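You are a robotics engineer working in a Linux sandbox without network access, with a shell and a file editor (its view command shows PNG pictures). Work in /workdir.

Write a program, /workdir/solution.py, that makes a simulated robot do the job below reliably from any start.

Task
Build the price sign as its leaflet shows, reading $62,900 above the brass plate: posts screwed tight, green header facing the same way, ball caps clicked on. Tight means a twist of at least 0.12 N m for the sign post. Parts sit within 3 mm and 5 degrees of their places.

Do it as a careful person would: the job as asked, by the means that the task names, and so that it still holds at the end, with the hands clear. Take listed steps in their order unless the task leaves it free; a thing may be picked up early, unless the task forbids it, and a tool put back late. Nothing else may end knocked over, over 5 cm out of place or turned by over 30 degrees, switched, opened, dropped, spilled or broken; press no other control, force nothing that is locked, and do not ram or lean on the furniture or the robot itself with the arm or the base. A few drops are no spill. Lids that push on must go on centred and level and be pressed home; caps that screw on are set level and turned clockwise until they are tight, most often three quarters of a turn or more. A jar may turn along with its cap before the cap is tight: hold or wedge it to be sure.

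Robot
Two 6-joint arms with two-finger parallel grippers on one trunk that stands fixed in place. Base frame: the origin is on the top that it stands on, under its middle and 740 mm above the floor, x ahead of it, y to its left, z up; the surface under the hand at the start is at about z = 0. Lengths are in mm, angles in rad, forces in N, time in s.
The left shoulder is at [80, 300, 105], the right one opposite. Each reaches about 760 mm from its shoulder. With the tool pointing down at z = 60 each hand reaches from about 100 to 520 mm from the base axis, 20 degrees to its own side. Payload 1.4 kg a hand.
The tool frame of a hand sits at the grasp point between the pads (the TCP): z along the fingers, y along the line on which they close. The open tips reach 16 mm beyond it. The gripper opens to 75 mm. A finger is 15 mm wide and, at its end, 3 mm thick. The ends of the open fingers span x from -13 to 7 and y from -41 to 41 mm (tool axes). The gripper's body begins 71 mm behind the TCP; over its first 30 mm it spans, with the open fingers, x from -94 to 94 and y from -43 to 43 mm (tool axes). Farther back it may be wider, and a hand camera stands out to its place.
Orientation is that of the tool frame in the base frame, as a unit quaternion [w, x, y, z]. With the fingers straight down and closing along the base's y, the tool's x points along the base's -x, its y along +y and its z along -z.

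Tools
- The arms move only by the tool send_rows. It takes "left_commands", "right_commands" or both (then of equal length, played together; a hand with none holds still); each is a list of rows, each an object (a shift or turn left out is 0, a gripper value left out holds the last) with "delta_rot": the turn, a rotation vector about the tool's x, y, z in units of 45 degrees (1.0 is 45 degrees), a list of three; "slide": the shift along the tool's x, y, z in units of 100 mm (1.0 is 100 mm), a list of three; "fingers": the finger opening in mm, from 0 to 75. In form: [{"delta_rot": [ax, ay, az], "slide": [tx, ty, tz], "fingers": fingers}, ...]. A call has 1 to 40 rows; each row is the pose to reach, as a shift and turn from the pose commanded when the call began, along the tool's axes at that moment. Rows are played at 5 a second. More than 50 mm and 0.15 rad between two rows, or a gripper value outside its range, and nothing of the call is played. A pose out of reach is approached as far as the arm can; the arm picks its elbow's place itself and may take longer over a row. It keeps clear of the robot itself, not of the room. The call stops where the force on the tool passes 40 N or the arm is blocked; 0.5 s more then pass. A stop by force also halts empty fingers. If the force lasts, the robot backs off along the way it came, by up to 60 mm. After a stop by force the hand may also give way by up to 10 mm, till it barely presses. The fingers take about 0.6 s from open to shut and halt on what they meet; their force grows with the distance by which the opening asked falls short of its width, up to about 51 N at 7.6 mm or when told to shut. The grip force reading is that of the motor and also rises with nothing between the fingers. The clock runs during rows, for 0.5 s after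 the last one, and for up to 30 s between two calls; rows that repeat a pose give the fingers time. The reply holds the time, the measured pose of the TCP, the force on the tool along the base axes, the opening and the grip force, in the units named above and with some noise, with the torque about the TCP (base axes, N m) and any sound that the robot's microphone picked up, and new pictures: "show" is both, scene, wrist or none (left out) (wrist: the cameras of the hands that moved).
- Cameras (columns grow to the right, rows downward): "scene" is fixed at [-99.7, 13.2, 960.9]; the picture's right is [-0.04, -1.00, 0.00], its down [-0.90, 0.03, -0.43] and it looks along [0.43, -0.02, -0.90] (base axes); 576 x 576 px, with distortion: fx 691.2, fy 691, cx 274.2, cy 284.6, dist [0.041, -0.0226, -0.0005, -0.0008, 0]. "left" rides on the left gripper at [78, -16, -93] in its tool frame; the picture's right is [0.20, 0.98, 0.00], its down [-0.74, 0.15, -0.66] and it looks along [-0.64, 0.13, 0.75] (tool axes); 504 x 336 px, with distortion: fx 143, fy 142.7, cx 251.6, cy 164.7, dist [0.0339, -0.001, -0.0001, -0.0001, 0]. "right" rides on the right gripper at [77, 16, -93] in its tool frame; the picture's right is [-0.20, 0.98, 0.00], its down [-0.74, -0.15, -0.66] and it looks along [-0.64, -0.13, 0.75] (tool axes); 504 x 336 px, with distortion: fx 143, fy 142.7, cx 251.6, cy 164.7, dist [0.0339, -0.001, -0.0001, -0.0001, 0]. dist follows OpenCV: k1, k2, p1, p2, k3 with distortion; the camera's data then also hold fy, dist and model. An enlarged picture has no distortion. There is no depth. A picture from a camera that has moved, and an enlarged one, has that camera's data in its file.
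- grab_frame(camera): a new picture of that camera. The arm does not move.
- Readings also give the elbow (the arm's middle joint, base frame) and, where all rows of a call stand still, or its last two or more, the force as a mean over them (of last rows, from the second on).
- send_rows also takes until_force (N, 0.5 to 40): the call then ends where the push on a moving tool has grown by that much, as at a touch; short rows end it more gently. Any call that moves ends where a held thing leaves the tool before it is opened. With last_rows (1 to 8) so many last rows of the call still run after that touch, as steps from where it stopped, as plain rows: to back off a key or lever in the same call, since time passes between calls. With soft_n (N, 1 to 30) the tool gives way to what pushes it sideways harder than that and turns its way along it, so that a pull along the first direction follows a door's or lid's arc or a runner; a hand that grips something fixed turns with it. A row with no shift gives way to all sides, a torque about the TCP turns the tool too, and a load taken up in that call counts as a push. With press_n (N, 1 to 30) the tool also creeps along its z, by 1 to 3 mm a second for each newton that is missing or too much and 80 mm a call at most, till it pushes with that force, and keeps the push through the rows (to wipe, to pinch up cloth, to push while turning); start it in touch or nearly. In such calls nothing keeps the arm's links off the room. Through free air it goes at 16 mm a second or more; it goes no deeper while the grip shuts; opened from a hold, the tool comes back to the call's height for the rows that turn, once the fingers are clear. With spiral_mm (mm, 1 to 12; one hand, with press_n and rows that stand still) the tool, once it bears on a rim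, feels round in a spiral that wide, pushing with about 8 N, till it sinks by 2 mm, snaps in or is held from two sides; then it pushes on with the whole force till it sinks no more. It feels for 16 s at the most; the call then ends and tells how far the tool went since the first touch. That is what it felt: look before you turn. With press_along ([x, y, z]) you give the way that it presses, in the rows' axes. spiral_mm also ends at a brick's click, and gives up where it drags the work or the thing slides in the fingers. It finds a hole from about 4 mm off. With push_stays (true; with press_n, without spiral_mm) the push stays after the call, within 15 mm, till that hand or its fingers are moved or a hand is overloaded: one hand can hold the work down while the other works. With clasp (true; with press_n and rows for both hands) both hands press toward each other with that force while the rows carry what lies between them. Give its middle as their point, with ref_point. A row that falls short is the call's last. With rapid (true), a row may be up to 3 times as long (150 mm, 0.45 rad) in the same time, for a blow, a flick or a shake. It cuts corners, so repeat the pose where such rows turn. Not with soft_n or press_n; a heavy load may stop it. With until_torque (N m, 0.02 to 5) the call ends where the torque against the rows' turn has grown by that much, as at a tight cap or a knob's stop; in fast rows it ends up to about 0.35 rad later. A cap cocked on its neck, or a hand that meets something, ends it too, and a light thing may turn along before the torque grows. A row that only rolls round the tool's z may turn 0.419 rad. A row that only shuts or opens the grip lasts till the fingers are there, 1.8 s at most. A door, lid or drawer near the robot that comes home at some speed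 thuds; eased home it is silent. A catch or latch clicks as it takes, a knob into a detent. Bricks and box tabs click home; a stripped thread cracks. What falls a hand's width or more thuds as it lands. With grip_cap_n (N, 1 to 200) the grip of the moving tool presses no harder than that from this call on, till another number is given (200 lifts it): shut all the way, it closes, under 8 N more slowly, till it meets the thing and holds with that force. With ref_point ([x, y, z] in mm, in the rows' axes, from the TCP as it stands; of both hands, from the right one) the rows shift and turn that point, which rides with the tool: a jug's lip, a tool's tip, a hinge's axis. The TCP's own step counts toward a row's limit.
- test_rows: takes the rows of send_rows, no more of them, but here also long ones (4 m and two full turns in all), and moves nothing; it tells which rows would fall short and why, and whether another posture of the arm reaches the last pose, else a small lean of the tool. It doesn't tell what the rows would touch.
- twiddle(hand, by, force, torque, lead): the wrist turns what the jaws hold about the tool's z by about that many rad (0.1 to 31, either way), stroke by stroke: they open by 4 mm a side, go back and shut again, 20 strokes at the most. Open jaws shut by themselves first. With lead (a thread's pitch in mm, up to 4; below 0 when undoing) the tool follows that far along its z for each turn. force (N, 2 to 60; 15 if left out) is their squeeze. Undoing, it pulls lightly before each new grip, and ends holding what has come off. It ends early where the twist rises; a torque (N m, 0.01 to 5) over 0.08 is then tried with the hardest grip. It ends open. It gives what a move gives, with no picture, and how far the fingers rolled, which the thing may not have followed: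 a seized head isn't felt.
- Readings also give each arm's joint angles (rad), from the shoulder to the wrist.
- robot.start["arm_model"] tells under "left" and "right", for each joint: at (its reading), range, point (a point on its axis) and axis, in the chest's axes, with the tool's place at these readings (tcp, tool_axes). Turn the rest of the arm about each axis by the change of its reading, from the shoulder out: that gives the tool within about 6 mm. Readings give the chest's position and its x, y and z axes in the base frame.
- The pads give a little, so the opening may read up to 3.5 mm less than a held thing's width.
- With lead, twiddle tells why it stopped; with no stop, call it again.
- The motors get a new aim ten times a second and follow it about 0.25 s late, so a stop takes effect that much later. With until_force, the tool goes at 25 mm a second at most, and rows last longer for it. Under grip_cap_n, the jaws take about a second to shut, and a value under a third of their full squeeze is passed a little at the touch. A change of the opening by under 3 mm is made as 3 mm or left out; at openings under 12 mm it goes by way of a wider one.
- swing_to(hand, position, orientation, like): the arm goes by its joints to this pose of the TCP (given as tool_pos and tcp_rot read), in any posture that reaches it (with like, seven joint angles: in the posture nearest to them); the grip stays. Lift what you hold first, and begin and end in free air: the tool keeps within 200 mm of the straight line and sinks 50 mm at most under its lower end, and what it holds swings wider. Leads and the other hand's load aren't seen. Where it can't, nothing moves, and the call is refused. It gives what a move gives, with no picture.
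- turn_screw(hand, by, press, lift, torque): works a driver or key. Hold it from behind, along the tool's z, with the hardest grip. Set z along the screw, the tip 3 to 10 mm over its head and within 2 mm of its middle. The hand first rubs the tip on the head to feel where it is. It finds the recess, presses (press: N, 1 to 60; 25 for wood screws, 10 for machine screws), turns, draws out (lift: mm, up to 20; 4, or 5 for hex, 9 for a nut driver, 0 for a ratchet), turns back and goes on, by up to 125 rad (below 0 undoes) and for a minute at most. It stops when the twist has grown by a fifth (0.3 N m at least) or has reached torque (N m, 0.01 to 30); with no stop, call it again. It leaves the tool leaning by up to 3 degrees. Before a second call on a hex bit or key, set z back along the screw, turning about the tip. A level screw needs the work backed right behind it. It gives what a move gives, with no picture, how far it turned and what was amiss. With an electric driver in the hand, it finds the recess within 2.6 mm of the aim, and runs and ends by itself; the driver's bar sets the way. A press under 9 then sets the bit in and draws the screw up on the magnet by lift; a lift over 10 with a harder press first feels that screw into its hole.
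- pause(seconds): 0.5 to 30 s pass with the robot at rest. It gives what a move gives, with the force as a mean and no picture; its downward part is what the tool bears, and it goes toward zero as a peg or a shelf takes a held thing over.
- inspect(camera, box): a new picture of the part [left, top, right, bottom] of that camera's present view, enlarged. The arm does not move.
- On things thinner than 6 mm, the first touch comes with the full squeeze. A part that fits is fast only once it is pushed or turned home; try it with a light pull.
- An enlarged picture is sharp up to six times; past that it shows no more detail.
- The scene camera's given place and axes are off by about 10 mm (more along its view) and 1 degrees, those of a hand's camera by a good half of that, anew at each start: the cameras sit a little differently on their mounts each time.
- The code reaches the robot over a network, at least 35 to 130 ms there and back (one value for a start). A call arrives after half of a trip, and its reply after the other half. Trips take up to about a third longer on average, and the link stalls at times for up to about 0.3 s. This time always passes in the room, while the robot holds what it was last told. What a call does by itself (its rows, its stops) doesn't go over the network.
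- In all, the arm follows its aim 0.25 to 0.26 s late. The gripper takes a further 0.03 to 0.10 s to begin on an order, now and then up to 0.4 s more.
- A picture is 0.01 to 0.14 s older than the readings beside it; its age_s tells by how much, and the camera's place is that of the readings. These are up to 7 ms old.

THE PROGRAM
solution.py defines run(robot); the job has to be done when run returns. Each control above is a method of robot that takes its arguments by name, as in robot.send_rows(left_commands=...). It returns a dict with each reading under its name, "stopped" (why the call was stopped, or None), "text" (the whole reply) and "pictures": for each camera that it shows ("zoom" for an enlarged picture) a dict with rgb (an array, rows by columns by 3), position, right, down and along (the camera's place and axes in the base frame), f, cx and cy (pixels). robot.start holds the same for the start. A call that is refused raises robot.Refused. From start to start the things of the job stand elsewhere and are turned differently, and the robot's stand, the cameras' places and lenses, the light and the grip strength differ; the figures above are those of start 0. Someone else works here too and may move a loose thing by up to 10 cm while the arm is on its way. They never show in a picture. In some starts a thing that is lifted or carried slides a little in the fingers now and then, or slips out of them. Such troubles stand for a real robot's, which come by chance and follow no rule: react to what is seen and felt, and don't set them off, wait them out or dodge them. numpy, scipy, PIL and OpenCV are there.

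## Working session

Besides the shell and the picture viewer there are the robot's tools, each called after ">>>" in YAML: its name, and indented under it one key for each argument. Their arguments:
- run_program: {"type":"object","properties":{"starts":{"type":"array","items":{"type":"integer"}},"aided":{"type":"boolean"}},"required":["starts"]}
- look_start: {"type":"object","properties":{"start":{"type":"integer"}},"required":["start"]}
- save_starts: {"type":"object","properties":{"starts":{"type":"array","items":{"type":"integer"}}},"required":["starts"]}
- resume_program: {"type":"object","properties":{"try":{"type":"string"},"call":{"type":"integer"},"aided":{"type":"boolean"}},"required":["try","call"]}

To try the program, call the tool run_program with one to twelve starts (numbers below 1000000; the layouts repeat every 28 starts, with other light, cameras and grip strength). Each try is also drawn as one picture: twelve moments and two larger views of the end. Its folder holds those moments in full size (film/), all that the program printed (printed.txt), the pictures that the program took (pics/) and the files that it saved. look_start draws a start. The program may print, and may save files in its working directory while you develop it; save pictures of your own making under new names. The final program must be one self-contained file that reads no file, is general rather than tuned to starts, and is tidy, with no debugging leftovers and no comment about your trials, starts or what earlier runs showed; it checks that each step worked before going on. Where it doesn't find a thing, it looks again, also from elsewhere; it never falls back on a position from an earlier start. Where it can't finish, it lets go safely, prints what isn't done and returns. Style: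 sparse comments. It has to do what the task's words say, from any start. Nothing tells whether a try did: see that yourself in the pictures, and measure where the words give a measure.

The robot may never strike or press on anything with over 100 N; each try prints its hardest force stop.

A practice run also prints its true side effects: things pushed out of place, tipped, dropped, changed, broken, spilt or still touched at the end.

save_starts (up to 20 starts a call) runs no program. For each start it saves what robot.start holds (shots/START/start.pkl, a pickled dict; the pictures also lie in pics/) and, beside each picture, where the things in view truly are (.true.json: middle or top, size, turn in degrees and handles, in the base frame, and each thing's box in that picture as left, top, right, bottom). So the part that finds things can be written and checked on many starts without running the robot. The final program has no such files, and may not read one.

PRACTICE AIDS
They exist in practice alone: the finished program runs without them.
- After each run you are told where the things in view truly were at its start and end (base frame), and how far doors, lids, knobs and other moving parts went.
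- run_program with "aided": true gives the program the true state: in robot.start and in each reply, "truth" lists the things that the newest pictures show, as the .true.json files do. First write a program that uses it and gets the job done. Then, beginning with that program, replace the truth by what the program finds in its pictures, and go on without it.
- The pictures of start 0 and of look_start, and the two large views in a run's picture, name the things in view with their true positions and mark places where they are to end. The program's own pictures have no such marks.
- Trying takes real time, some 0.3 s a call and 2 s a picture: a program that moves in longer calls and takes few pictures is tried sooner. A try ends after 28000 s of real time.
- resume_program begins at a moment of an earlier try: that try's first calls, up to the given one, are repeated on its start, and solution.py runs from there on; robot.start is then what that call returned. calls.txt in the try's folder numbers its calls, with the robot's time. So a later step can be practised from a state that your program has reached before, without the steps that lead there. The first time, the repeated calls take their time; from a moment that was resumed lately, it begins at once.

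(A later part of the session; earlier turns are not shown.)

```bash
cd /workdir; cat src/f_arm.py src/g_bench.py
```

```text
# ---------------------------------------------------------------- an arm

class Arm:
    """One arm: its readings, how it truly stands beside them, and its moves. Poses and angles are true ones."""

    PLAY, located = 0.0015, True

    def __init__(self, robot, belief, side):
        self.robot, self.belief, self.name = robot, belief, side
        self.chain = Chain(robot.start, side)
        self.offset, self.sag, self.play = (belief.enrol(6) for _ in range(3))
        self.base = Frame(belief)
        self.base.attach(belief, np.eye(4), doubts(5, 5, 4, 0.8, 0.8, 0.3), self.chain.points[0] * (1, 1, 0))
        belief.fade(self.offset, 0, [0.008, 0.008, 0.008, 0.028, 0.028, 0.028])
        belief.fade(self.sag, 0, 0.006)
        belief.fade(self.play, 0, self.PLAY)
        self.fingers = {s: Thing(belief, kind) for s, kind in FINGERS.items()}
        self.read_q = self.held = self.cache = self.aim = None
        self.barred, self.heard = [], ""
        self.take(robot.start)
        self.camera = Camera(belief, side, robot.start["pictures"][side], self)
        outward = flat(*self.chain.points[0, :2], np.sign(self.chain.points[0, 1]) * 70 * DEG)
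        self.rest = self.chain.inverse(outward @ shift(270, 0, 260) @ DOWN @ turn(Y, -40 * DEG))

    def take(self, reply):
        def reading(key):
            return np.array(reply[f"{self.name}_{key}"], float)

        self.gap, self.force, self.moment = float(reading("finger_gap")), reading("wrist_force"), reading("moment")
        self.angles = reading("joint angles")[Chain.JOINTS]
        self.stand(pose(Rotation.from_quat(np.roll(reading("tcp_rot"), -1)).as_matrix(), reading("tool_pos")))
        self.aim = self.read
        self.heard += str(reply.get("heard", ""))
        for s, finger in self.fingers.items():
            finger.attach(self, shift(y=s * self.gap / 2), 0)
        return reply

    def stand(self, read):
        q = self.chain.inverse(read)
        q = q if np.abs(q - self.angles).max() < 0.08 else self.angles
        if self.read_q is not None:
            keep = np.exp(-np.abs(q - self.read_q) / 0.5 - norm(q - self.read_q) / 2)
            self.belief.fade(self.play, keep, self.PLAY * np.sqrt(1 - keep ** 2))
        self.read, self.read_q, self.load = read, q, self.loads(q)

    def loads(self, q):
        """The weight's lever on each joint, roughly 1 at full reach."""
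        T, points, axes = self.chain.forward(q)
        masses = [(T[..., :3, :3] @ [-40, 0, -110] + T[..., :3, 3], 6),
                  ((points[..., 2, :] + points[..., 3, :]) / 2, 3), ((points[..., 1, :] + points[..., 2, :]) / 2, 2)]
        return sum((np.cross(at[..., None, :] - points, -Z) * axes).sum(-1) * (np.arange(6) < joints)
                   for at, joints in masses) / 400

    def bend(self, load):
        x = self.belief.x
        return x[self.offset] + x[self.sag] * load + x[self.play]

    @property
    def q(self):
        return self.read_q + self.bend(self.load)

    def forward(self, q):
        return self.chain.forward(q, self.base.pose)

    def inverse(self, T):
        return self.chain.inverse(inv(self.base.pose) @ T)

    def stance(self):
        key = np.r_[self.q, self.belief.x[self.base.at]]
        if self.cache is None or (self.cache[0] != key).any():
            self.cache = key, self.forward(self.q), {}
        return self.cache[1]

    @property
    def pose(self):
        return self.stance()[0]

    def rates(self):
        _, points, axes = self.stance()
        screws = np.c_[np.cross(points, axes), axes].T
        J = self.base.rates()
        J[:, self.offset], J[:, self.sag], J[:, self.play] = screws, screws * self.load, screws
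        return J

    def readings_for(self, q):
        return q - self.bend(self.loads(q - self.bend(self.load)))

    def margin(self, q):
        return self.chain.margin(self.readings_for(q))

    def balls(self, q, gap):
        """Centres and radii of balls that enclose the gripper and the links; the fingers come first."""
        T, points, _ = self.forward(q)
        tool = np.vstack([(FINGER_BALLS + [0, gap / 2, 0, 0]) * [1, s, 1, 1] for s in (-1, 1)]
                         + [PALM_BALLS, [*self.camera.rel[:3, 3], 23]])
        links = [points[..., j, :] * (1 - t) + points[..., j + 1, :] * t
                 for j, steps in ((1, 4), (2, 5), (3, 2), (4, 1)) for t in np.arange(steps) / steps]
        centres = tool[:, :3] @ np.swapaxes(T[..., :3, :3], -1, -2) + T[..., None, :3, 3]
        return np.concatenate([centres, np.stack(links, -2)], -2), np.r_[tool[:, 3], np.full(len(links), 48)]

    def own_room(self, q, centres, radii):
        """How far balls are from the arm's own upper link, column and foot plate."""
        points = self.forward(q)[1]
        foot, gaps = points[:, :1] * (1, 1, 0), []
        for a, b, radius in ((points[:, 1:2], points[:, 2:3], 38), (foot, points[:, 1:2], 52),
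                             (foot + 20 * X - 85 * Y, foot + 20 * X + 85 * Y, 28)):
            t = np.clip(((centres - a) * (b - a)).sum(-1) / ((b - a) ** 2).sum(-1), 0, 1)
            gaps.append(norm(centres - a - t[..., None] * (b - a), axis=-1) - radii - radius)
        return np.min(gaps, (0, 2))

    def hides(self, _, eye, pts):
        self.stance()
        if self.gap not in self.cache[2]:
            self.cache[2][self.gap] = self.balls(self.q, self.gap)
        centres, radii = self.cache[2][self.gap]
        keep = (radii > 8) & (norm(centres - eye, axis=1) > radii + 20)
        return passes_near(eye, pts, centres[keep], radii[keep] + 0.008 * norm(centres[keep] - eye, axis=1))

    def commands(self, rows, **extra):
        return {f"{self.name}_commands": [{"delta_rot": (rotvec(D) * 4 / np.pi).tolist(),
                                           "slide": (D[:3, 3] / 100).tolist(), **extra} for D in rows]}

    def send(self, rows, fingers=None, bearing=False, **options):
        """Play rows, given as poses relative to the aim: where the tool tends to come to rest under its command.

        With bearing, something below may keep the tool from getting down to its aim.
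        """
        extra = {} if fingers is None else {"fingers": float(np.clip(fingers, 0, 75))}
        aim = self.aim @ rows[-1]
        reply = self.take(self.robot.send_rows(**self.commands(rows, **extra), **options))
        short = shift(z=(aim - self.read)[2, 3])
        if "row's line" in (reply["stopped"] or ""):
            self.aim = inv(short) @ aim
        elif not (reply["stopped"] or fell_short(reply)):
            share = min(1, 0.3 + norm(untwist(rows[-1]) * np.repeat([1, 200], 3)) / 80)
            self.aim = blend(aim, short @ self.read if bearing else self.read, share)
        log(f"  {self.name} {len(rows)} rows", options, "at", self.pose[:3, 3].round(1), "F", self.force, "M", self.moment, "gap", self.gap, reply["stopped"], reply["clock"])  #dbg
        return reply

    def rollable(self, angles):
        """The last of these turns about the tool's z that the robot can make."""
        if len(angles):
            text = self.robot.test_rows(**self.commands([turn(Z, angle) for angle in angles]))["text"]
            short = re.search(r"fall short: row (\d+)", text)
            angles = angles[:int(short[1]) - 1] if short else angles
        return angles[-1] if len(angles) else 0.

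    def reaches(self, q):
        rows = self.rows_to(np.linspace(self.q, q, 21)[1:])
        return "no clear posture" not in self.robot.test_rows(**self.commands(rows))["text"]

    def rows_to(self, qs):
        model = self.chain.forward(self.read_q)[0]
        return inv(self.aim) @ self.read @ inv(model) @ self.chain.forward(self.readings_for(qs))[0]

    def follow(self, path, **options):
        """Go through a list of joint angles; returns the last reply."""
        fine = np.vstack([np.linspace(a, b, int(np.abs(b - a).max() / 0.01) + 2) for a, b in zip(path, path[1:])])
        T = self.chain.forward(fine)[0]
        steps = np.maximum(norm(np.diff(T[:, :3, 3], axis=0), axis=1) / 32, norm(np.diff(T[:, :3, :3], axis=0), axis=(1, 2)) / 0.15)
        way = np.r_[0, np.cumsum(steps)]
        count = int(way[-1]) + 1
        marks = np.r_[np.linspace(0, way[-1], count + 1)[1:-1], way[-1] - min(0.3, way[-1] / count / 2), way[-1]]
        qs = np.stack([np.interp(marks, way, angles) for angles in fine.T], 1)
        parts = np.array_split(qs, (len(qs) - 1) // 24 + 1)
        for part in parts:
            rows = self.rows_to(part)
            rows = np.concatenate([between(np.eye(4), rows[0], 40), rows[1:]])
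            reply = self.send(rows, **{k: v for k, v in options.items() if k != "show" or part is parts[-1]})
            if reply["stopped"]:
                break
        return reply

    def row_to(self, T):
        row = self.rows_to(self.inverse(T))
        return inv(self.pose) @ T if np.isnan(row).any() else row

    def move(self, T, step=25., hold=0, **options):
        """Go straight to a pose nearby."""
        goal = self.row_to(T)
        return self.send(between(np.eye(4), goal, step) + [goal] * hold, **options)

    def grip(self, gap, **options):
        return self.send([np.eye(4)] * 3, fingers=gap, **options)

    def roll(self, angle, step, **options):
        return self.send([turn(Z, a) for a in np.linspace(0, angle, int(abs(angle) / step) + 2)[1:]], **options)

    def lost_hold(self):
        return self.held is not None and self.gap < self.held.kind.grasps[self.held.grasp].width - 5


def fell_short(reply):
    return "out of reach" in reply["text"]


def between(A, B, step):
    """Poses from just after A to B, at most step mm apart."""
    count = int(max(norm(B[:3, 3] - A[:3, 3]) / step, norm(rotvec(inv(A) @ B)) / 0.12)) + 1
    return [blend(A, B, t) for t in np.arange(1, count + 1) / count]


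# ---------------------------------------------------------------- finding the things

class Trouble(Exception):
    """A step did not work out."""


class Bench:
    """The cameras, the arms and the things on the table."""

    def __init__(self, robot):
        self.robot, self.belief = robot, Belief()
        self.arms = [Arm(robot, self.belief, side) for side in ("left", "right")]
        self.scene = Camera(self.belief, "scene", robot.start["pictures"]["scene"])
        self.plinth, self.rack, self.leaflet, self.header, self.trunk = (
            Thing(self.belief, kind) for kind in (PLINTH, RACK, LEAFLET, HEADER, TRUNK))
        self.posts, self.caps, self.tiles = ([Thing(self.belief, kind) for _ in range(count)]
                                             for kind, count in ((POST, 2), (CAP, 2), (TILE, 8)))
        self.trunk.attach(self.belief, np.eye(4), 0)
        for k, tile in enumerate(self.tiles):
            tile.attach(self.rack, rack_slot(k), IN_SLOT)
        self.things = [self.leaflet, self.plinth, self.rack, self.header, *self.posts, *self.caps, *self.tiles]

    def other(self, arm):
        return self.arms[arm is self.arms[0]]

    def located(self):
        return [thing for thing in self.things if thing.located] + [self.trunk]

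    def landmarks(self):
        return [self.plinth, self.rack] + [part for part in (*self.posts, self.header) if part.parent is self.plinth]

    def blockers(self):
        return self.located() + [part for arm in self.arms for part in (arm, *arm.fingers.values())]

    def shoot(self, camera, reply=None):
        if not reply or camera.name not in reply["pictures"]:
            reply = self.robot.grab_frame(camera=camera.name)
        return Picture(reply["pictures"][camera.name], camera)

    def zoom(self, camera, pts, most=6., border=1.15):
        """An enlarged picture that takes in the points."""
        size = camera.lens.size
        px = np.clip(camera.lens.pixels(pts), 0, size)
        half = size * np.clip((border * np.ptp(px, axis=0) / size).max(), 1 / most, 0.99) / 2
        middle = np.clip((px.min(0) + px.max(0)) / 2, half, size - half)
        corners = np.r_[middle - half, middle + half].round().astype(int)
        return Picture(self.robot.inspect(camera=camera.name, box=corners.tolist())["pictures"]["zoom"], camera)

    def observe(self, pictures, things, doubt=None):
        things = [thing for thing in dict.fromkeys(things) if thing.located]
        shares = self.belief.observe(pictures, things, self.blockers(), doubt)
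        snap(pictures, things, self)  #dbg
        return shares

    def check(self, pictures, things, landmarks=()):
        """Like observe, but things whose outline fits badly are also tried with more freedom."""
        before = self.belief.state()
        shares = self.observe(pictures, [*things, *landmarks])
        for thing in things:
            if shares.get(thing, 1) > 0.65 or not (thing.parent is self.belief or thing.parent in self.arms):
                continue
            after = self.belief.state()
            self.belief.x, self.belief.P = (part.copy() for part in before)
            thing.loosen(on_table(7, 2 + 100 / thing.shape.radius) if thing.parent is self.belief else SLIDING)
            loosened = self.belief.state()
            again = self.observe(pictures, [*things, *landmarks])
            if again.get(thing, 0) > max(SEEN, shares[thing] + 0.15):
                log("  LOOSENED", thing.name)  #dbg
                before, shares = loosened, again
            else:
                self.belief.x, self.belief.P = after
        return shares

    def hidden(self, eye, pts, but):
        return np.any([b.hides(b.pose, eye, pts) for b in self.blockers() if b not in but], 0)

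    def unexplained(self, pic, but=None):
        """A mask of the pixels that show free table within the job's area, or things not yet located."""
        grid = np.mgrid[4:pic.size[1]:8, 4:pic.size[0]:8][::-1].transpose(1, 2, 0)
        spots = pic.on_plane(grid.reshape(-1, 2), 30)
        free = (spots[:, 0] > -30) & (norm(spots, axis=1) < 1100)
        if self.leaflet.located:
            free &= (apply(inv(self.leaflet.pose), spots)[:, 1] < 45) & (np.abs(spots[:, 1]) < 520)
        for part in self.arms:
            free &= ~part.hides(part.pose, pic.pose[:3, 3], spots)
        free = cv2.resize(free.reshape(grid.shape[:2]).astype(np.uint8), None, fx=8, fy=8, interpolation=cv2.INTER_NEAREST)
        free = window(free, (0, 0), pic.size) > 0
        for thing in self.located():
            if thing not in (self.leaflet, self.trunk, but):
                free &= cv2.dilate(pic.mask(thing.shape, thing.pose).astype(np.uint8), np.ones((5, 5))) == 0
        return free

    def votes(self, pic, kind, but=None, material=None):
        material = material or ("paper" if kind is TILE else kind.shape.material)
        against = 0.15 if kind in (PLINTH, RACK, LEAFLET) else 0.5
        return ((pic.likeness(material) - against) / (1 - against) * self.unexplained(pic, but)).astype(np.float32)

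    def forget_moved(self, pic):
        """Drop the places of those things on the table that the scene picture no longer shows there."""
        for thing in self.things[1:]:
            if thing.parent is not self.belief:
                continue
            if thing.shape.radius > 100:
                slid = best_overlap(pic, self.votes(pic, thing.kind, thing), thing.shape, thing.pose, 120)[2]
                log("slid", thing.name, (slid - thing.pose)[:3, 3].round(1))  #dbg
                if norm((slid - thing.pose)[:3, 3]) > 12:
                    thing.parent = None
                    continue
            if self.check([self.zoom(self.scene, thing.points())], [thing]).get(thing, 1) < SEEN:
                thing.parent = None

    def search(self, pic):
        """Locate those missing things that the picture shows."""
        for thing in (self.leaflet, self.plinth, self.rack, self.header):
            if not thing.located:
                self.search_large(pic, thing)
        for group, material in ((self.posts + self.caps, "bright brass"), (self.tiles, "paper")):
            tried = []
            for _ in range(10):
                missing = [thing for thing in group if thing.parent is None]
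                if not missing:
                    break
                spots = [px for px in patches(pic, self.votes(pic, missing[0].kind, None, material), 90)
                         if all(norm(px - old) > 3 for old in tried)]
                if not spots:
                    break
                tried.append(spots[0])
                self.search_small(pic, spots[0], missing)

    def search_large(self, pic, thing):
        votes = self.votes(pic, thing.kind)
        trials = [best_pose(pic, votes, thing.kind, px) for px in patches(pic, votes, 1000)[:3]]
        for gain, fill, T in sorted(trials, key=lambda trial: -trial[0])[:2]:
            log("large", thing.name, round(gain), round(fill, 2), T[:3, 3].round(), round(yaw_of(T) / DEG))  #dbg
            if fill < 0.2:
                continue
            if T[:3, 0] @ thing.rel[:3, 0] < 0:
                T = T @ turn(Z, np.pi)
            thing.attach(self.belief, T, on_table(40, 4))
            if thing is self.leaflet:
                return
            close = self.zoom(pic.camera, thing.points())
            if self.observe([close], [thing], doubts(4, 2, 2, 1, 0.7, 1)).get(thing, 0) > SEEN:
                self.read(close, thing)
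                return
            thing.parent = None

    def search_small(self, pic, px, missing):
        spot = pic.on_plane(px, 30)
        if not within_job(spot):
            return
        close = self.zoom(pic.camera, spot + 45 * np.r_[np.eye(3), -np.eye(3)], most=6 if pic.camera is self.scene else 3)
        votes = self.votes(close, missing[0].kind)
        kinds = [TILE] if missing[0].kind is TILE else [POST, CAP]
        gain, fill, T, kind = max(((*best_pose(close, votes, kind, close.pixels(spot)), kind) for kind in kinds),
                                  key=lambda trial: trial[0])
        thing = next((thing for thing in missing if thing.kind is kind), None)
        log("small", kind.name, round(gain), round(fill, 2), T[:3, 3].round(), T[:3, 2].round(2))  #dbg
        if thing and fill > 0.5:
            thing.attach(self.belief, T, on_table(40, 8), apply(T, thing.shape.centre))
            if self.observe([close], [thing], doubts(1, 1, 1, 3, 3, 3)).get(thing, 0) < SEEN:
                thing.parent = None

    def read(self, pic, thing):
        if thing.kind is TILE:
            self.read_tile(pic, thing)
        elif thing.kind is HEADER:
            self.read_header(pic, thing)

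    @staticmethod
    def read_header(pic, header):
        """Tell the header's front, which bears light lettering, from its plain back."""
        for side in (np.eye(4), turn(Z, np.pi)):
            face = pic.face(header.pose @ side, (-73, 73), -4, (19, 38))
            if face is not None:
                dark, light = np.percentile(face.mean(-1), [20, 85])
                log("header text", light / dark)  #dbg
                if not 1.35 < light / dark < 2:
                    header.redefine(side if light > 1.5 * dark else side @ turn(Z, np.pi))
                    header.sign = HEADING
                return

    def shows_plate(self, pic):
        face = pic.face(self.plinth.pose, (-45, 45), -36, (-4, 32), least=0.03)
        log("plate", face is not None and np.median(pic.likeness("plate", face), 1).max())  #dbg
        return face is not None and np.median(pic.likeness("plate", face), 1).max() > 0.3

    @staticmethod
    def read_tile(pic, tile):
        """Find a tile's sign, and with it its front and its top."""
        middle, readings = shift(*tile.shape.centre), []
        for flip in (np.eye(4), *(middle @ turn(axis, np.pi) @ inv(middle) for axis in (X, Y, Z))):
            face = pic.face(tile.pose @ flip, (-21, 21), -4, (14, 66))
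            if face is not None:
                readings.append((*read_glyph(face), flip))
        sign, fit, flip = max(readings, key=lambda reading: reading[1], default=(None, 0, None))
        if fit > 0.75:
            tile.sign = sign
            tile.redefine(flip)


def within_job(spot):
    return abs(spot[1]) < 520 and 0 < spot[0] < 620
```

```bash
cd /workdir; cat src/h_plan.py
```

```text
# ---------------------------------------------------------------- planning

Site = namedtuple("Site", "anchor rel entry grasps", defaults=[None])
Hold = namedtuple("Hold", "cost spin out")


def level_spins(kind, T, grasp, step=15):
    """The turns of a round part about its axis that leave the closing line level and the fingers pointing down."""
    spins = np.array([turn(Z, angle) for angle in np.arange(0, 360 if kind.round else 1, step) * DEG])
    tools = T @ spins @ grasp.pose
    return spins[(np.abs(tools[:, 2, 1]) < 0.15) & (tools[:, 2, 2] < -0.05)]


class Planner:
    """Chooses hands, grasps, viewpoints and routes that keep clear of everything."""

    def __init__(self, bench):
        self.bench, self.dice, self.foreseen = bench, np.random.default_rng(0), []

    def gaps(self, pts, ignore=()):
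        """How far points are from the located things and from the sides of the job's area."""
        things = [(thing.shape, thing.pose) for thing in self.bench.located() if thing not in ignore]
        across = [thing.pose[1, 3] for thing in self.bench.located()]
        side = np.minimum(max(320, max(across) + 80) - pts[:, 1], pts[:, 1] - min(-320, min(across) - 80))
        gaps = np.minimum(np.maximum(side, pts[:, 2] - 75), np.maximum(side + 110, pts[:, 2] - 170))
        gaps = np.maximum(gaps, 190 - pts[:, 0])
        for shape, T in things + self.foreseen:
            gaps = np.minimum(gaps, shape.distance(apply(inv(T), pts)))
        return gaps

    def room(self, arm, q, gap, ignore=(), other_q=None, slack=0):
        """The least clearance of an arm and of what it holds, for each row of joint angles."""
        centres, radii = arm.balls(q, gap)
        own = arm.own_room(q, centres[:, radii < 45], radii[radii < 45])
        if arm.held and arm.held not in ignore:
            T = arm.forward(q)[0] @ arm.held.rel
            centres = np.concatenate([centres, arm.held.shape.skin @ T[:, :3, :3].transpose(0, 2, 1) + T[:, None, :3, 3]], 1)
            radii = np.r_[radii, np.zeros(len(arm.held.shape.skin))]
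        pts = centres.reshape(-1, 3)
        gaps = np.minimum(self.gaps(pts, [arm.held, *ignore]), pts[:, 2])
        other = self.bench.other(arm)
        balls, sizes = other.balls(other.q if other_q is None else other_q, other.gap)
        column = other.chain.points[0] * [(1, 1, 1), (1, 1, 0.3)]
        balls, sizes = np.r_[balls[sizes > 8], column], np.r_[sizes[sizes > 8], 50, 50]
        gaps = np.minimum(gaps, (cdist(pts, balls) - sizes).min(1) + slack)
        return np.minimum(2 * own + slack, (gaps.reshape(len(q), -1) - radii).min(1))

    def way_out(self, thing, T, entry):
        """Two shifts from a pose: up and out of its seat, then to where the thing can be carried off."""
        for height, aside in itertools.product(entry + np.arange(16, 100, 12), (0, -24, 24)):
            offset = height * Z + aside * unit(T[:3, 1] * (1, 1, 0))
            if self.gaps(apply(T, thing.shape.skin) + offset, [thing]).min() >= 13:
                break
        return height * Z, offset

    @staticmethod
    def strain(arm, tools):
        """Joint angles for tool poses, and a cost that grows toward the joints' limits and with the reach."""
        q = arm.inverse(tools)
        margin, reach = arm.margin(q), norm(tools[..., :2, 3] - arm.chain.points[0, :2], axis=-1)
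        cost = (2 * ramp(-margin, -0.25, 0) ** 2 + 4 * ramp(reach, 350, 750) ** 2 + 4 * ramp(-reach, -260, -60) ** 2
                + 0.5 * (q[..., 5] / 2) ** 2 + 0.5 * (q[..., 4] - np.pi / 2) ** 2)
        for barred in arm.barred:
            cost = np.where(np.abs(q - barred).max(-1) < 0.2, np.inf, cost)
        return q, np.where(margin > 0.05, cost, np.inf)

    def holds(self, thing, T, entry, allowed=None, askew=False, slack=0):
        """For each arm and grasp, the cheapest way to hold a thing at T and to lift it from there.

        A lying cap may be approached askew: it swings into line as the fingers close on its ball.
        Where nothing else serves, the hand may come closer to the robot, which checks that itself.
        """
        found, out, top = {}, self.way_out(thing, T, entry), apply(T, thing.shape.pts)[:, 2].max()
        for arm, (k, grasp) in itertools.product(self.bench.arms, enumerate(thing.kind.grasps)):
            spins = level_spins(thing.kind, T, grasp)
            if not len(spins) or (allowed and k not in allowed):
                continue
            slants = np.array([0, -16, 16, -32, 32] if askew and thing.kind is CAP and T[2, 2] < 0.5 else [0]) * DEG
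            swings = [shift(z=BALL) @ turn(T[2, :3], slant) @ shift(z=-BALL) for slant in slants]
            spins, slants = np.concatenate([swing @ spins for swing in swings]), np.repeat(slants, len(spins))
            tools = T @ spins @ (inv(thing.rel) if thing is arm.held and k == thing.grasp else grasp.pose)
            above = self.lifted(arm, tools, top + ABOVE - tools[0, 2, 3])
            q, cost = self.strain(arm, np.stack([tools, shift(*out[0]) @ tools, shift(*out[1]) @ tools, above], 1))
            cost = grasp.cost + cost.max(1) + 8 * np.abs(slants) + slack / 4
            rows = np.flatnonzero(np.isfinite(cost))
            if not len(rows):
                continue
            room = self.room(arm, q[rows].reshape(-1, 6), grasp.width + OPENING, [thing], self.bench.other(arm).rest, slack)
            room = room.reshape(-1, 4)
            cost[rows] += np.where((room > [1, 3, 6, 6]).all(1), 3 * ramp(-room[:, 1:].min(1), -25, 0) ** 2, np.inf)
            best = cost.argmin()
            if np.isfinite(cost[best]):
                found[arm, k] = Hold(cost[best], spins[best], out)
        return found or ({} if slack or not askew else self.holds(thing, T, entry, allowed, askew, 25))

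    def relays(self, thing, starts, ends):
        """Sites where a thing held in one of the ways starts can be set down and be taken in one of the ways ends."""
        bench, kind, sites = self.bench, thing.kind, []
        if kind is TILE:
            taken = [tile.rel[0, 3] for tile in bench.tiles if tile.parent is bench.rack and tile is not thing]
            sites = [(0, Site(bench.rack, rack_slot(k), 11)) for k in range(8)
                     if all(abs(rack_slot(k)[0, 3] - x) > 20 for x in taken)]
        places = np.array([shift(x, y) for x in range(120, 481, 30) for y in range(-330, 331, 30)])
        wanted, rated = (25 if kind is HEADER else 60), []
        for rest, yaws in kind.rests if kind is CAP else kind.rests[:1]:
            for yaw in np.arange(0, 360 if len(yaws) > 1 else 1, 15 if kind is HEADER else 30) * DEG:
                stance = turn(Z, yaw) @ rest
                skin = apply(stance, thing.shape.skin[::3])
                free = self.gaps((places[:, None, :3, 3] + skin).reshape(-1, 3), [thing]).reshape(len(places), -1).min(1)
                spots, costs = places[free > 14] @ stance, {}
                for arm, k in {*starts, *ends}:
                    tools = spots[:, None] @ level_spins(kind, stance, kind.grasps[k], 45) @ kind.grasps[k].pose
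                    costs[arm, k] = kind.grasps[k].cost + self.strain(arm, tools)[1].min(1, initial=np.inf)
                total = (np.min([starts[key] + costs[key] for key in starts], 0) + 3 * ramp(-free[free > 14], -wanted, 0)
                         + np.min([ends[key].cost + costs[key] for key in ends], 0))
                rated += [(total[k], 3 * ramp(-free[free > 14][k], -wanted, 0), spots[k]) for k in np.argsort(total)[:3]]
        rated.sort(key=lambda entry: entry[0])
        return sites + [(cramped + 3 * (kind is TILE), Site(bench.belief, T, 0)) for _, cramped, T in rated[:16]]

    def onward(self, thing, site, starts, direct=True):
        """The cheapest of the given holds to go on with, and the site and hold that it leads to next."""
        def at(site):
            return self.holds(thing, site.anchor.pose @ site.rel, site.entry, site.grasps)

        ends = at(site)
        plans = [(starts[key] + ends[key].cost, key, site, ends[key]) for key in starts if key in ends and direct]
        if starts and ends and min((plan[0] for plan in plans), default=np.inf) > 6 + min(starts.values()):
            for extra, relay in self.relays(thing, starts, ends):
                there = at(relay)
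                rest = min((there[key].cost + ends[key].cost for key in there if key in ends), default=np.inf)
                plans += [(starts[key] + there[key].cost + rest + extra + 3, key, relay, there[key])
                          for key in starts if key in there]
        return min((plan for plan in plans if np.isfinite(plan[0])), key=lambda plan: plan[0], default=None)

    @staticmethod
    def lifted(arm, tools, height, most=25):
        """Tool poses lifted by that much; they lean outward where the joints need it."""
        across = unit(np.cross(tools[:, :3, 3] - arm.chain.points[0], Z))
        tries = np.array([shift(z=height) @ tools for _ in range(0, most, 8)])
        for lean, poses in zip(range(0, most, 8), tries):
            poses[:, :3, :3] = Rotation.from_rotvec(across * lean * DEG).as_matrix() @ tools[:, :3, :3]
        return tries[(arm.margin(arm.inverse(tries)) > 0.08).argmax(0), np.arange(len(tools))]

    def above(self, arm, tool, thing):
        return self.lifted(arm, tool[None], thing.points()[:, 2].max() + ABOVE - tool[2, 3])[0]

    def raised(self, arm, q, height):
        higher = arm.inverse(self.lifted(arm, arm.forward([q])[0], height, 70)[0])
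        return higher if arm.margin(higher) > 0.04 else q

    def route(self, arm, goal, gap, margin=22):
        """Joint angles that lead clear to the goal."""
        start = arm.q
        ends = self.room(arm, np.array([start, goal]), gap)

        def rate(path):
            q = np.vstack([np.linspace(a, b, int(np.abs(b - a).max() / 0.04) + 2) for a, b in zip(path, path[1:])])
            T = arm.forward(q)[0]
            steps = norm(np.diff(T[:, :3, 3], axis=0), axis=1) + 40 * norm(np.diff(q, axis=0), axis=1)
            way = np.r_[0, np.cumsum(steps)]
            need = np.minimum(margin, np.minimum(ends[0] + 0.12 * way, ends[1] + 0.12 * way[::-1]) - 2.5)
            room = self.room(arm, q, gap)
            risk = 3 * ramp(-room, -50, 0) + 2 * ramp(-T[:, 2, 3], -170, -90)
            return max(0, (need - room).max()), steps @ (1 + risk[1:]), room.min()

        lifts = [[self.raised(arm, q, max(least, level - arm.forward(q)[0][2, 3])) for q in (start, goal)]
                 for least, level in ((0, 130), (25, 170), (50, 210), (90, 260))]
        paths = [[start, goal]] + [[start, *pair, goal] for pair in lifts]
        rated = [(rate(path), path) for path in paths]
        for _ in range(80):
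            if min(score for score, _ in rated)[0] == 0:
                break
            a, b = lifts[self.dice.integers(4)]
            via = self.raised(arm, (a + b) / 2 + self.dice.normal(0, 0.35, 6), self.dice.uniform(0, 120))
            if arm.margin(via) > 0.04:
                rated.append((rate([start, a, via, b, goal]), [start, a, via, b, goal]))
        (lack, _, least), path = min(rated, key=lambda entry: entry[0])
        log("  route", len(path), "lack", round(lack, 1), "ends", ends.round(1))  #dbg
        if lack and least < min(margin / 4, ends.min() - 5):
            raise Trouble("there is no clear way for the arm")
        return path

    def vantage(self, arm, pts, facing=Z, near=130, margin=40, but=()):
        """Joint angles from which the hand's camera sees points well, from the side that they face."""
        middle, count = pts.mean(0), 12000
        away = unit(self.dice.normal(size=(count, 3)) + Z + facing)
        eye = middle + away * self.dice.uniform(near, near + 300, (count, 1))
        right = unit(np.cross(away, self.dice.normal(size=(count, 3))))
        cameras = np.tile(np.eye(4), (count, 1, 1))
        cameras[:, :3] = np.stack([right, np.cross(-away, right), -away, eye], -1)
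        cameras = cameras @ turn(X, -22 * DEG)
        seen = (pts - eye[:, None]) @ cameras[:, :3, :3]
        x, y = (seen[..., :2] / np.maximum(seen[..., 2:], 1)).transpose(2, 0, 1)
        q = arm.inverse(cameras @ inv(arm.camera.rel))
        good = ((np.abs(x) < 1.3) & (y > -0.95) & (y < -0.08)).all(1) & (away @ facing > 0.18) & (arm.margin(q) > 0.1)
        cost = norm(eye - middle, axis=1) / np.maximum(away @ facing, 0.01) ** 0.7 + 25 * norm(q - arm.q, axis=1)
        best = np.flatnonzero(good)[np.argsort(cost[good])][:2000]
        for k in best[self.room(arm, q[best], arm.gap) > margin] if len(best) else ():
            if not self.bench.hidden(eye[k], pts, [arm, *arm.fingers.values(), *but]).any() and arm.reaches(q[k]):
                return q[k]
        return None
```

```bash
cd /workdir; cat src/i_job.py
```

```text
# ---------------------------------------------------------------- looking and handling

TAPS = 20


class Landing:
    """The way of a held thing down to its site."""

    def __init__(self, arm, site, spin):
        self.arm, self.thing, self.site, self.spin = arm, arm.held, site, spin

    def seat(self):
        return self.site.anchor.pose @ self.site.rel @ self.spin

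    def tool(self, x=0., y=0., z=0., yaw=0.):
        """The tool's pose that holds the thing so far off its seat."""
        return shift(x, y, z) @ self.seat() @ turn(Z, yaw) @ inv(self.thing.rel)

    def offset(self):
        return np.r_[(self.thing.pose - self.seat())[:3, 3], yaw_of(inv(self.seat()) @ self.thing.pose)]

    def descend(self, force, x=0., y=0., yaw=0., depth=4):
        """Go down till the thing bears with that force; returns how high above its seat it stays."""
        self.arm.move(self.tool(x, y, -depth, yaw), step=2.5, until_force=force)
        return self.height()

    def tap(self, x, y, yaw):
        """Lift the thing a little and set it down softly elsewhere; returns how far it sank."""
        level = self.offset()[2]
        self.arm.send([self.arm.row_to(self.tool(x, y, level + z, yaw)) for z in (3, 3, 3, 0.5, -2, -4.5)], bearing=True)
        return level - self.height()

    def height(self):
        if self.arm.lost_hold():
            raise Trouble(f"the {self.thing.name} slipped from the fingers")
        log("  left", (self.offset() * [1, 1, 1, 57.3]).round(2), (self.arm.pose[:3, :3].T @ np.r_[self.offset()[:2], 0]).round(1))  #dbg
        return self.offset()[2]

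    def feel(self, slack, dice):
        """Tap on the likeliest places of the opening in turn, till the thing is down to slack above its seat."""
        lever = self.thing.shape.pts[:, 0].max()
        guesses = dice.normal(size=(800, 3)) * [1.5, 1.5, 0 if self.thing.kind.round else 0.8]
        odds, near = np.ones(len(guesses)), np.exp(-cdist(guesses, guesses, "sqeuclidean") / 1.5)
        for _ in range(TAPS):
            odds *= 1 - 0.85 * np.exp(-((guesses - self.offset()[[0, 1, 3]] * [1, 1, lever]) ** 2).sum(1) / 1.3)
            if self.tap(*guesses[(near @ odds).argmax()] / [1, 1, lever]) > 2.2:
                if self.descend(6, *self.offset()[[0, 1, 3]]) <= slack:
                    return True
        return False


class Hands:
    """Looking, picking up and setting down."""

    def __init__(self, robot):
        self.bench = Bench(robot)
        self.planner = Planner(self.bench)

    def travel(self, arm, goal, fingers=None, margin=22, **options):
        if np.isnan(goal).any():
            raise Trouble(f"the place is out of the {arm.name} arm's reach")
        path = self.planner.route(arm, goal, max(arm.gap, fingers or 0), margin)
        reply = arm.follow(path, fingers=fingers, **options)
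        if reply["stopped"]:
            raise Trouble(f"the {arm.name} arm was stopped: {reply['stopped']}")
        return reply

    def go(self, arm, T, step=12, **options):
        reply = arm.move(T, step, **options)
        log("  err", (arm.pose - T)[:3, 3].round(2), (rotvec(inv(T) @ arm.pose) / DEG).round(2))  #dbg
        if reply["stopped"]:
            raise Trouble(f"the {arm.name} hand was stopped: {reply['stopped']}")
        if fell_short(reply) and norm((arm.pose - T)[:3, 3]) > 3:
            arm.barred.append(arm.inverse(T))
            raise Trouble(f"the {arm.name} arm fell short")

    def park(self, arm):
        if np.abs(arm.q - arm.rest).max() > 0.15:
            self.travel(arm, arm.rest)

    def wake(self):
        """Find each hand camera's place from its view of the fingers, and clear the scene camera's view."""
        for arm in self.bench.arms:
            self.look_at_fingers(arm)
            arm.follow([arm.q, self.planner.raised(arm, arm.q, 45), self.planner.raised(arm, arm.q, 130), arm.rest])

    def look_at_fingers(self, arm):
        fingers = list(arm.fingers.values())
        self.bench.observe([self.bench.zoom(arm.camera, np.vstack([f.points() for f in fingers]), border=1.4)], fingers)

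    def look(self, arm, things, pts=None, reply=None):
        """Update things with the hand's camera, in a zoom on pts or in the whole view; tells which are amiss."""
        bench = self.bench
        pic = bench.shoot(arm.camera, reply) if pts is None else bench.zoom(arm.camera, pts, most=3)
        shares = bench.check([pic], things, bench.landmarks())
        return pic, [thing for thing in things if shares.get(thing, 1) < SEEN]

    def view(self, arm, things, pts, facing, but=()):
        """Go to where the hand's camera sees points from the side that they face, and take a close picture."""
        self.park(self.bench.other(arm))
        q = self.planner.vantage(arm, pts, facing, but=[*things, *but])
        if q is None:
            return None
        self.look(arm, [], reply=self.travel(arm, q, 55, margin=40, show="wrist"))
        return self.look(arm, things, pts)[0]

    def arms_for(self, pts):
        return sorted(self.bench.arms, key=lambda arm: norm(arm.chain.points[0] - pts.mean(0)))

    def survey(self):
        """Bring the places of all things up to date: from the scene camera, and from the hands where that fails."""
        bench = self.bench
        for arm in bench.arms:
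            self.park(arm)
        pic = bench.shoot(bench.scene)
        bench.forget_moved(pic)
        bench.search(pic)
        snap([pic], bench.located(), bench)  #dbg
        for y, x in itertools.product((330, 110, -110, -330), (160, 400)):
            if all(thing.located for thing in bench.things[1:]):
                return
            pts = np.array([x, y, 20.]) + 70 * np.array([X, Y, -X, -Y])
            arm = self.arms_for(pts)[0]
            self.park(bench.other(arm))
            q = self.planner.vantage(arm, pts, near=200, margin=90, but=bench.things)
            if q is not None:
                bench.search(self.look(arm, [], reply=self.travel(arm, q, margin=90, show="wrist"))[0])

    def read(self, things):
        """Read the faces of things that stand or lie together, from either side."""
        bench = self.bench
        for side, rank in itertools.product((1, -1), (0, 1)):
            things = [thing for thing in things if thing.located and thing.sign is None]
            if not things:
                return
            pts = np.vstack([apply(thing.pose, [(x, 0, z) for x in (-21, 21) for z in (14, 66)]) for thing in things])
            arm, facing = self.arms_for(pts)[rank], -side * things[0].pose[:3, 1]
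            if facing[2] > -0.5 and not arm.held and (pic := self.view(arm, things, pts, facing, bench.tiles)):
                for thing in things:
                    bench.read(pic, thing)
                self.look_at_fingers(arm)

    def find_plate(self):
        """Make the plinth's front the side that bears the brass plate."""
        bench, plinth = self.bench, self.bench.plinth

        def plate():
            return apply(plinth.pose, [(x, -36, z) for x in (-50, 50) for z in (10, 24)])

        if bench.shows_plate(bench.zoom(bench.scene, plate())):
            return
        plain = []
        for side in ("far", "near"):
            plinth.redefine(turn(Z, np.pi))
            views = (self.view(arm, [plinth], plate(), -plinth.pose[:3, 1]) for arm in self.arms_for(plate()))
            if pic := next(filter(None, views), None):
                if bench.shows_plate(pic):
                    return
                plain.append(side)
        if len(plain) != 1:
            raise Trouble("the brass plate was not found")
        if plain == ["near"]:
            plinth.redefine(turn(Z, np.pi))

    def surround(self, thing, arm, k, hold):
        """Bring the open fingers round a thing."""
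        grasp = thing.kind.grasps[k]
        log("PICK", thing.name, thing.sign, arm.name, k, thing.pose[:3, 3].round(1))  #dbg

        def goal():
            return thing.pose @ hold.spin @ grasp.pose

        reply = self.travel(arm, arm.inverse(self.planner.above(arm, goal(), thing)), grasp.width + OPENING, show="wrist")
        if thing.parent is self.bench.belief:
            thing.loosen(on_table(1, 30 / thing.shape.radius))
        amiss = self.look(arm, [thing], reply=reply)[1]
        self.go(arm, self.planner.above(arm, goal(), thing))
        if self.look(arm, [thing], thing.points())[1] and amiss:
            raise Trouble(f"the {thing.name} is not where it was")
        self.go(arm, goal(), 8, until_force=15)
        self.look(arm, [thing], thing.points())
        self.go(arm, goal())

    def close_on(self, thing, arm, k, force=200):
        width = thing.kind.grasps[k].width
        arm.grip(0, grip_cap_n=force)
        if not width - 4.5 < arm.gap < width + 2:
            arm.grip(width + OPENING)
            raise Trouble(f"the fingers did not close on the {thing.name}")

    def leave(self, thing, arm):
        """Open the fingers, lift the hand and look back at a thing."""
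        arm.grip(arm.gap + OPENING)
        self.go(arm, self.planner.above(arm, arm.pose, thing))
        self.look(arm, [thing], thing.points())

    def pick(self, thing, arm, k, hold):
        self.surround(thing, arm, k, hold)
        self.close_on(thing, arm, k)
        thing.attach(arm, squeezed(inv(arm.pose) @ thing.pose @ hold.spin, thing.kind.grasps[k]), GRIPPED, 0 * Z)
        arm.held, thing.grasp, thing.site, start = thing, k, None, arm.pose
        self.go(arm, shift(*hold.out[0]) @ start, 8)
        if hold.out[1][:2].any():
            self.go(arm, shift(*hold.out[1]) @ start)

    def put(self, arm, site, hold, fit):
        bench, thing, landing = self.bench, arm.held, Landing(arm, site, hold.spin)
        log("PUT", thing.name, arm.name, landing.seat()[:3, 3].round(1))  #dbg
        watched = [thing] + [site.anchor] * (site.anchor is not bench.belief)

        def look():
            return self.look(arm, watched, np.r_[thing.points(), apply(landing.seat(), thing.shape.pts)])[1]

        reply = self.travel(arm, arm.inverse(landing.tool(*hold.out[1])), show="wrist")
        amiss = self.look(arm, watched, reply=reply)[1]
        self.go(arm, landing.tool(*hold.out[1]))
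        if hold.out[1][:2].any():
            self.go(arm, landing.tool(*hold.out[0]))
        if site.anchor in look() and site.anchor in amiss:
            raise Trouble(f"the {site.anchor.name} is not where it was")
        for _ in range(3):
            for height in (8, 3.5):
                self.go(arm, landing.tool(z=site.entry + height), hold=1)
                look()
            seated = fit(landing)
            if site.anchor is not bench.belief:
                site.anchor.loosen(on_table(1, 0.3))
            if seated:
                break
            self.go(arm, shift(z=site.entry + 10 - landing.height()) @ arm.pose, 6)
            thing.loosen(SLIDING / 2)
            look()
        else:
            raise Trouble(f"the {thing.name} would not go into its place")
        look()
        log("  rel", untwist(inv(landing.seat()) @ thing.pose).round(2))  #dbg
        seat = shift(z=max(0, landing.height() - 1) * (site.anchor is not bench.belief)) @ site.rel @ hold.spin
        thing.attach(site.anchor, seat, on_table(1.5, 2) if site.anchor is bench.belief else IN_SLOT + doubts(0, 0, 1, 0, 0, 0))
        arm.held, thing.site = None, site
        self.leave(thing, arm)

    def lower(self, landing, slack=6.5):
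        """Lower the held thing, feeling for the opening if it stops short; tells whether it went down."""
        if landing.descend(6) > slack and landing.site.entry and not landing.feel(slack, self.planner.dice):
            return False
        return landing.descend(8, *landing.offset()[[0, 1, 3]]) < slack + 3

    def attainable(self, arm, tools):
        """Ask the robot about tool poses, and bar those that it cannot take."""
        blocked = [q for q in arm.inverse(np.array(tools)) if not arm.reaches(q)]
        arm.barred += blocked
        log("BARRED" if blocked else "", blocked)  #dbg
        return not blocked

    def bring(self, thing, site, fit):
        """Take a thing to a site, setting it down and taking it anew on the way where the arm needs that."""
        bench, planner = self.bench, self.planner
        for _ in range(12):
            held = thing.parent in bench.arms
            if held:
                starts = {(thing.parent, thing.grasp): 0}
                plan = planner.onward(thing, site, starts, direct=False) or planner.onward(thing, site, starts)
            else:
                holds = planner.holds(thing, thing.pose, 0 if thing.parent is bench.belief else 12, askew=True)
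                plan = planner.onward(thing, site, {key: hold.cost for key, hold in holds.items()})
            if plan is None:
                break
            _, (arm, k), stop, hold = plan
            self.park(bench.other(arm))
            places = [stop.anchor.pose @ stop.rel @ hold.spin] + ([] if held else [thing.pose @ holds[arm, k].spin])
            if not self.attainable(arm, [place @ thing.kind.grasps[k].pose for place in places]):
                continue
            if not held:
                self.pick(thing, arm, k, holds[arm, k])
            self.put(arm, stop, hold, fit if stop is site else self.lower)
            if stop is site:
                return
        raise Trouble(f"no way was found to bring the {thing.name} to its place")

    def return_to(self, thing):
        """Bring the fingers round a part that is in its place; returns the arm and the grasp."""
        holds = self.planner.holds(thing, thing.pose, 0, thing.site.grasps, askew=True)
        for (arm, k), hold in sorted(holds.items(), key=lambda item: item[1].cost):
            self.park(self.bench.other(arm))
            if self.attainable(arm, [thing.pose @ hold.spin @ thing.kind.grasps[k].pose]):
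                self.surround(thing, arm, k, hold)
                return arm, k
        raise Trouble(f"the {thing.name} is out of reach")

    def back_off(self):
        """Note what has left the fingers and lift the hands clear."""
        for arm in self.bench.arms:
            if arm.lost_hold():
                log("DROPPED", arm.held.name)  #dbg
                arm.held.parent = arm.held.sign = None
                arm.held = None
            if arm.pose[2, 3] < 150:
                arm.follow([arm.q, self.planner.raised(arm, arm.q, 35)])


def squeezed(rel, grasp):
    """A part's pose in the tool once the pads have centred it and laid it along themselves."""
    wanted = inv(grasp.pose)
    off = untwist(rel @ inv(wanted))
    return twist(off * [1, 0, 1, 0, 1, 0]) @ wanted


# ---------------------------------------------------------------- the job

TWIST, PUSH = 0.2, 26

Step = namedtuple("Step", "name parts sign site fit fasten", defaults=[None])


class Job(Hands):
    def __init__(self, robot):
        super().__init__(robot)
        self.steps, self.done, self.front_known = list(self.leaflet()), [], False

    def leaflet(self):
        """The steps in the leaflet's order."""
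        bench, plinth = self.bench, self.bench.plinth
        ends, shoulder = (("left", -STUD_X), ("right", STUD_X)), POST_FOOT + POST_SHOULDER
        for k, sign in enumerate(PRICE):
            yield Step(f"tile {k + 1}", bench.tiles, sign, Site(plinth, plinth_slot(k), PLINTH_TOP - SLOT_FLOOR), self.lower)
        for name, x in ends:
            yield Step(f"{name} post", bench.posts, None, Site(plinth, shift(x, 0, POST_FOOT), 11.5, [0]), self.start_thread, self.tighten)
        yield Step("header", [bench.header], HEADING, Site(plinth, shift(z=shoulder), 24), self.lower)
        for name, x in ends:
            yield Step(f"{name} cap", bench.caps, None, Site(plinth, shift(x, 0, shoulder + BAR), 12), self.push_on, self.click)

    def roll_range(self, arm, gap, sense):
        """How far the hand can roll one way without meeting anything."""
        angles = sense * np.arange(0.12, 4.2, 0.12)
        q = arm.inverse(np.array([arm.pose @ turn(Z, angle) for angle in angles]))
        free = (arm.margin(q) > 0.05) & (self.planner.room(arm, q, gap, self.bench.posts, slack=25) > 0)
        return arm.rollable(angles[:np.argmin(np.r_[free, False])])

    def spin_on(self, arm):
        """A quick stroke with a light grip, which slips before the thread can suffer."""
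        arm.grip(0, grip_cap_n=12)
        before = arm.read_q[5]  #dbg
        arm.roll(self.roll_range(arm, 20, 1), 0.3, until_torque=0.1)
        log("  SPIN", round(arm.read_q[5] - before, 2))  #dbg

    def meets_torque(self, arm):
        """A short, slow stroke with the grip as it is; tells whether the twist rose."""
        before = arm.read_q[5]  #dbg
        stopped = arm.roll(min(0.5, self.roll_range(arm, 20, 1)), 0.04, until_torque=TWIST)["stopped"]
        log("  STROKE", round(arm.read_q[5] - before, 2), bool(stopped), round(yaw_of(self.bench.plinth.pose) / DEG, 1))  #dbg
        return "torque" in (stopped or "")

    def start_thread(self, landing):
        seated = self.lower(landing, slack=8.5)
        if seated:
            self.spin_on(landing.arm)
        return seated

    def tighten(self, post):
        """Turn a post stroke by stroke until two slow strokes with the hardest grip meet the torque."""
        site, plinth = post.site, self.bench.plinth
        post.attach(plinth, site.rel @ shift(z=3), SCREWED * [1, 1, 3, 1, 1, 1])
        arm, k = self.return_to(post)
        for _ in range(24):
            arm.roll(self.roll_range(arm, 32, -1), 0.38, fingers=32)
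            plinth.loosen(on_table(1, 0.3))
            post.loosen(doubts(0, 0, 1.5, 0, 0, 0))
            self.look(arm, [post], np.r_[post.points(), apply(post.pose, 45 * np.array([X, Y, -X, -Y]))])
            axis = plinth.pose @ site.rel @ shift(z=70) @ DOWN
            self.go(arm, axis @ turn(Z, yaw_of(inv(axis) @ arm.pose)), hold=1)
            self.close_on(post, arm, k)
            log("  POSTZ", (post.rel - site.rel)[2, 3].round(2))  #dbg
            if self.meets_torque(arm) and self.meets_torque(arm):
                break
            self.spin_on(arm)
            arm.grip(32)
        else:
            raise Trouble("the post did not get tight")
        plinth.loosen(on_table(1, 0.5))
        self.leave(post, arm)

    def push_on(self, landing):
        landing.arm.heard = ""
        if landing.descend(6) > 10 and not landing.feel(10, self.planner.dice):
            return False
        height = landing.descend(PUSH, *landing.offset()[[0, 1, 3]], depth=25)
        return "snap" in landing.arm.heard or height < 8

    def click(self, cap):
        """Press a cap home with a fresh, straight grip, unless it was heard to snap on."""
        for attempt in range(3):
            if any("snap" in arm.heard for arm in self.bench.arms):
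                break
            if attempt == 2:
                raise Trouble("the cap did not click")
            arm, k = self.return_to(cap)
            self.close_on(cap, arm, k)
            arm.move(shift(z=-30) @ arm.pose, step=2, until_force=PUSH + 5)
            cap.loosen(doubts(0, 0, 3, 0, 0, 0))
            self.bench.plinth.loosen(on_table(1, 0.3))
            self.leave(cap, arm)
        for arm in self.bench.arms:
            arm.heard = ""

    def make_room(self, cap):
        """Move a cap aside early if the growing sign would shut it in."""
        planner = self.planner

        def costs():
            return {key: hold.cost for key, hold in planner.holds(cap, cap.pose, 0, askew=True).items()}

        now = costs()
        planner.foreseen = [(step.parts[0].shape, step.site.anchor.pose @ step.site.rel) for step in self.steps[:-2]]
        shut_in = now and min(costs().values(), default=np.inf) > min(now.values()) + 4
        site = min((step.site for step in self.steps[-2:]), key=lambda site: norm((site.anchor.pose @ site.rel - cap.pose)[:3, 3]))
        plan = shut_in and planner.onward(cap, site, now, direct=False)
        planner.foreseen = []
        if plan:
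            self.bring(cap, plan[2], self.lower)

    def choose(self, step):
        free = [part for part in step.parts if part.located and part.sign == step.sign
                and (part.site is step.site or part.parent is not step.site.anchor)]
        if not free:
            raise Trouble("the part was not found")
        place = (step.site.anchor.pose @ step.site.rel)[:3, 3]
        return min(free, key=lambda part: (part.parent not in self.bench.arms, norm(part.pose[:3, 3] - place)))

    def perform(self, step):
        part = self.choose(step)
        if part.site is not step.site:
            self.bring(part, step.site, step.fit)
        if step.fasten:
            step.fasten(part)
        log("  FINAL", untwist(inv(step.site.rel) @ part.rel).round(2))  #dbg

    def prepare(self):
        """Find the things, and learn what is still unknown about their faces."""
        bench = self.bench
        self.survey()
        if not (bench.plinth.located and bench.rack.located):
            raise Trouble("the plinth and the rack were not both found")
        if not self.front_known:
            self.find_plate()
            self.front_known = True
        for left in (True, False):
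            self.read([tile for tile in bench.tiles if tile.parent is bench.rack and (tile.rel[0, 3] < 0) == left])
        for thing in (*bench.tiles, bench.header):
            if thing.parent is bench.belief:
                self.read([thing])
        log("SIGNS", [tile.sign for tile in bench.tiles], bench.header.sign)  #dbg
        for cap in bench.caps:
            if cap.parent is bench.belief and not self.done:
                self.make_room(cap)

    def build(self):
        setbacks = 0
        self.wake()
        while len(self.done) < len(self.steps):
            try:
                self.back_off()
                self.prepare()
                for step in self.steps[len(self.done):]:
                    log("STEP", step.name, setbacks)  #dbg
                    self.perform(step)
                    self.done.append(step)
                    setbacks = 0
            except Trouble as trouble:
                log("TROUBLE", trouble)  #dbg
                print(self.steps[len(self.done)].name, trouble)  #dbg
                setbacks += 1
                if setbacks == 4:
                    break
        self.back_off()
        for arm in self.bench.arms:
            self.park(arm)
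```

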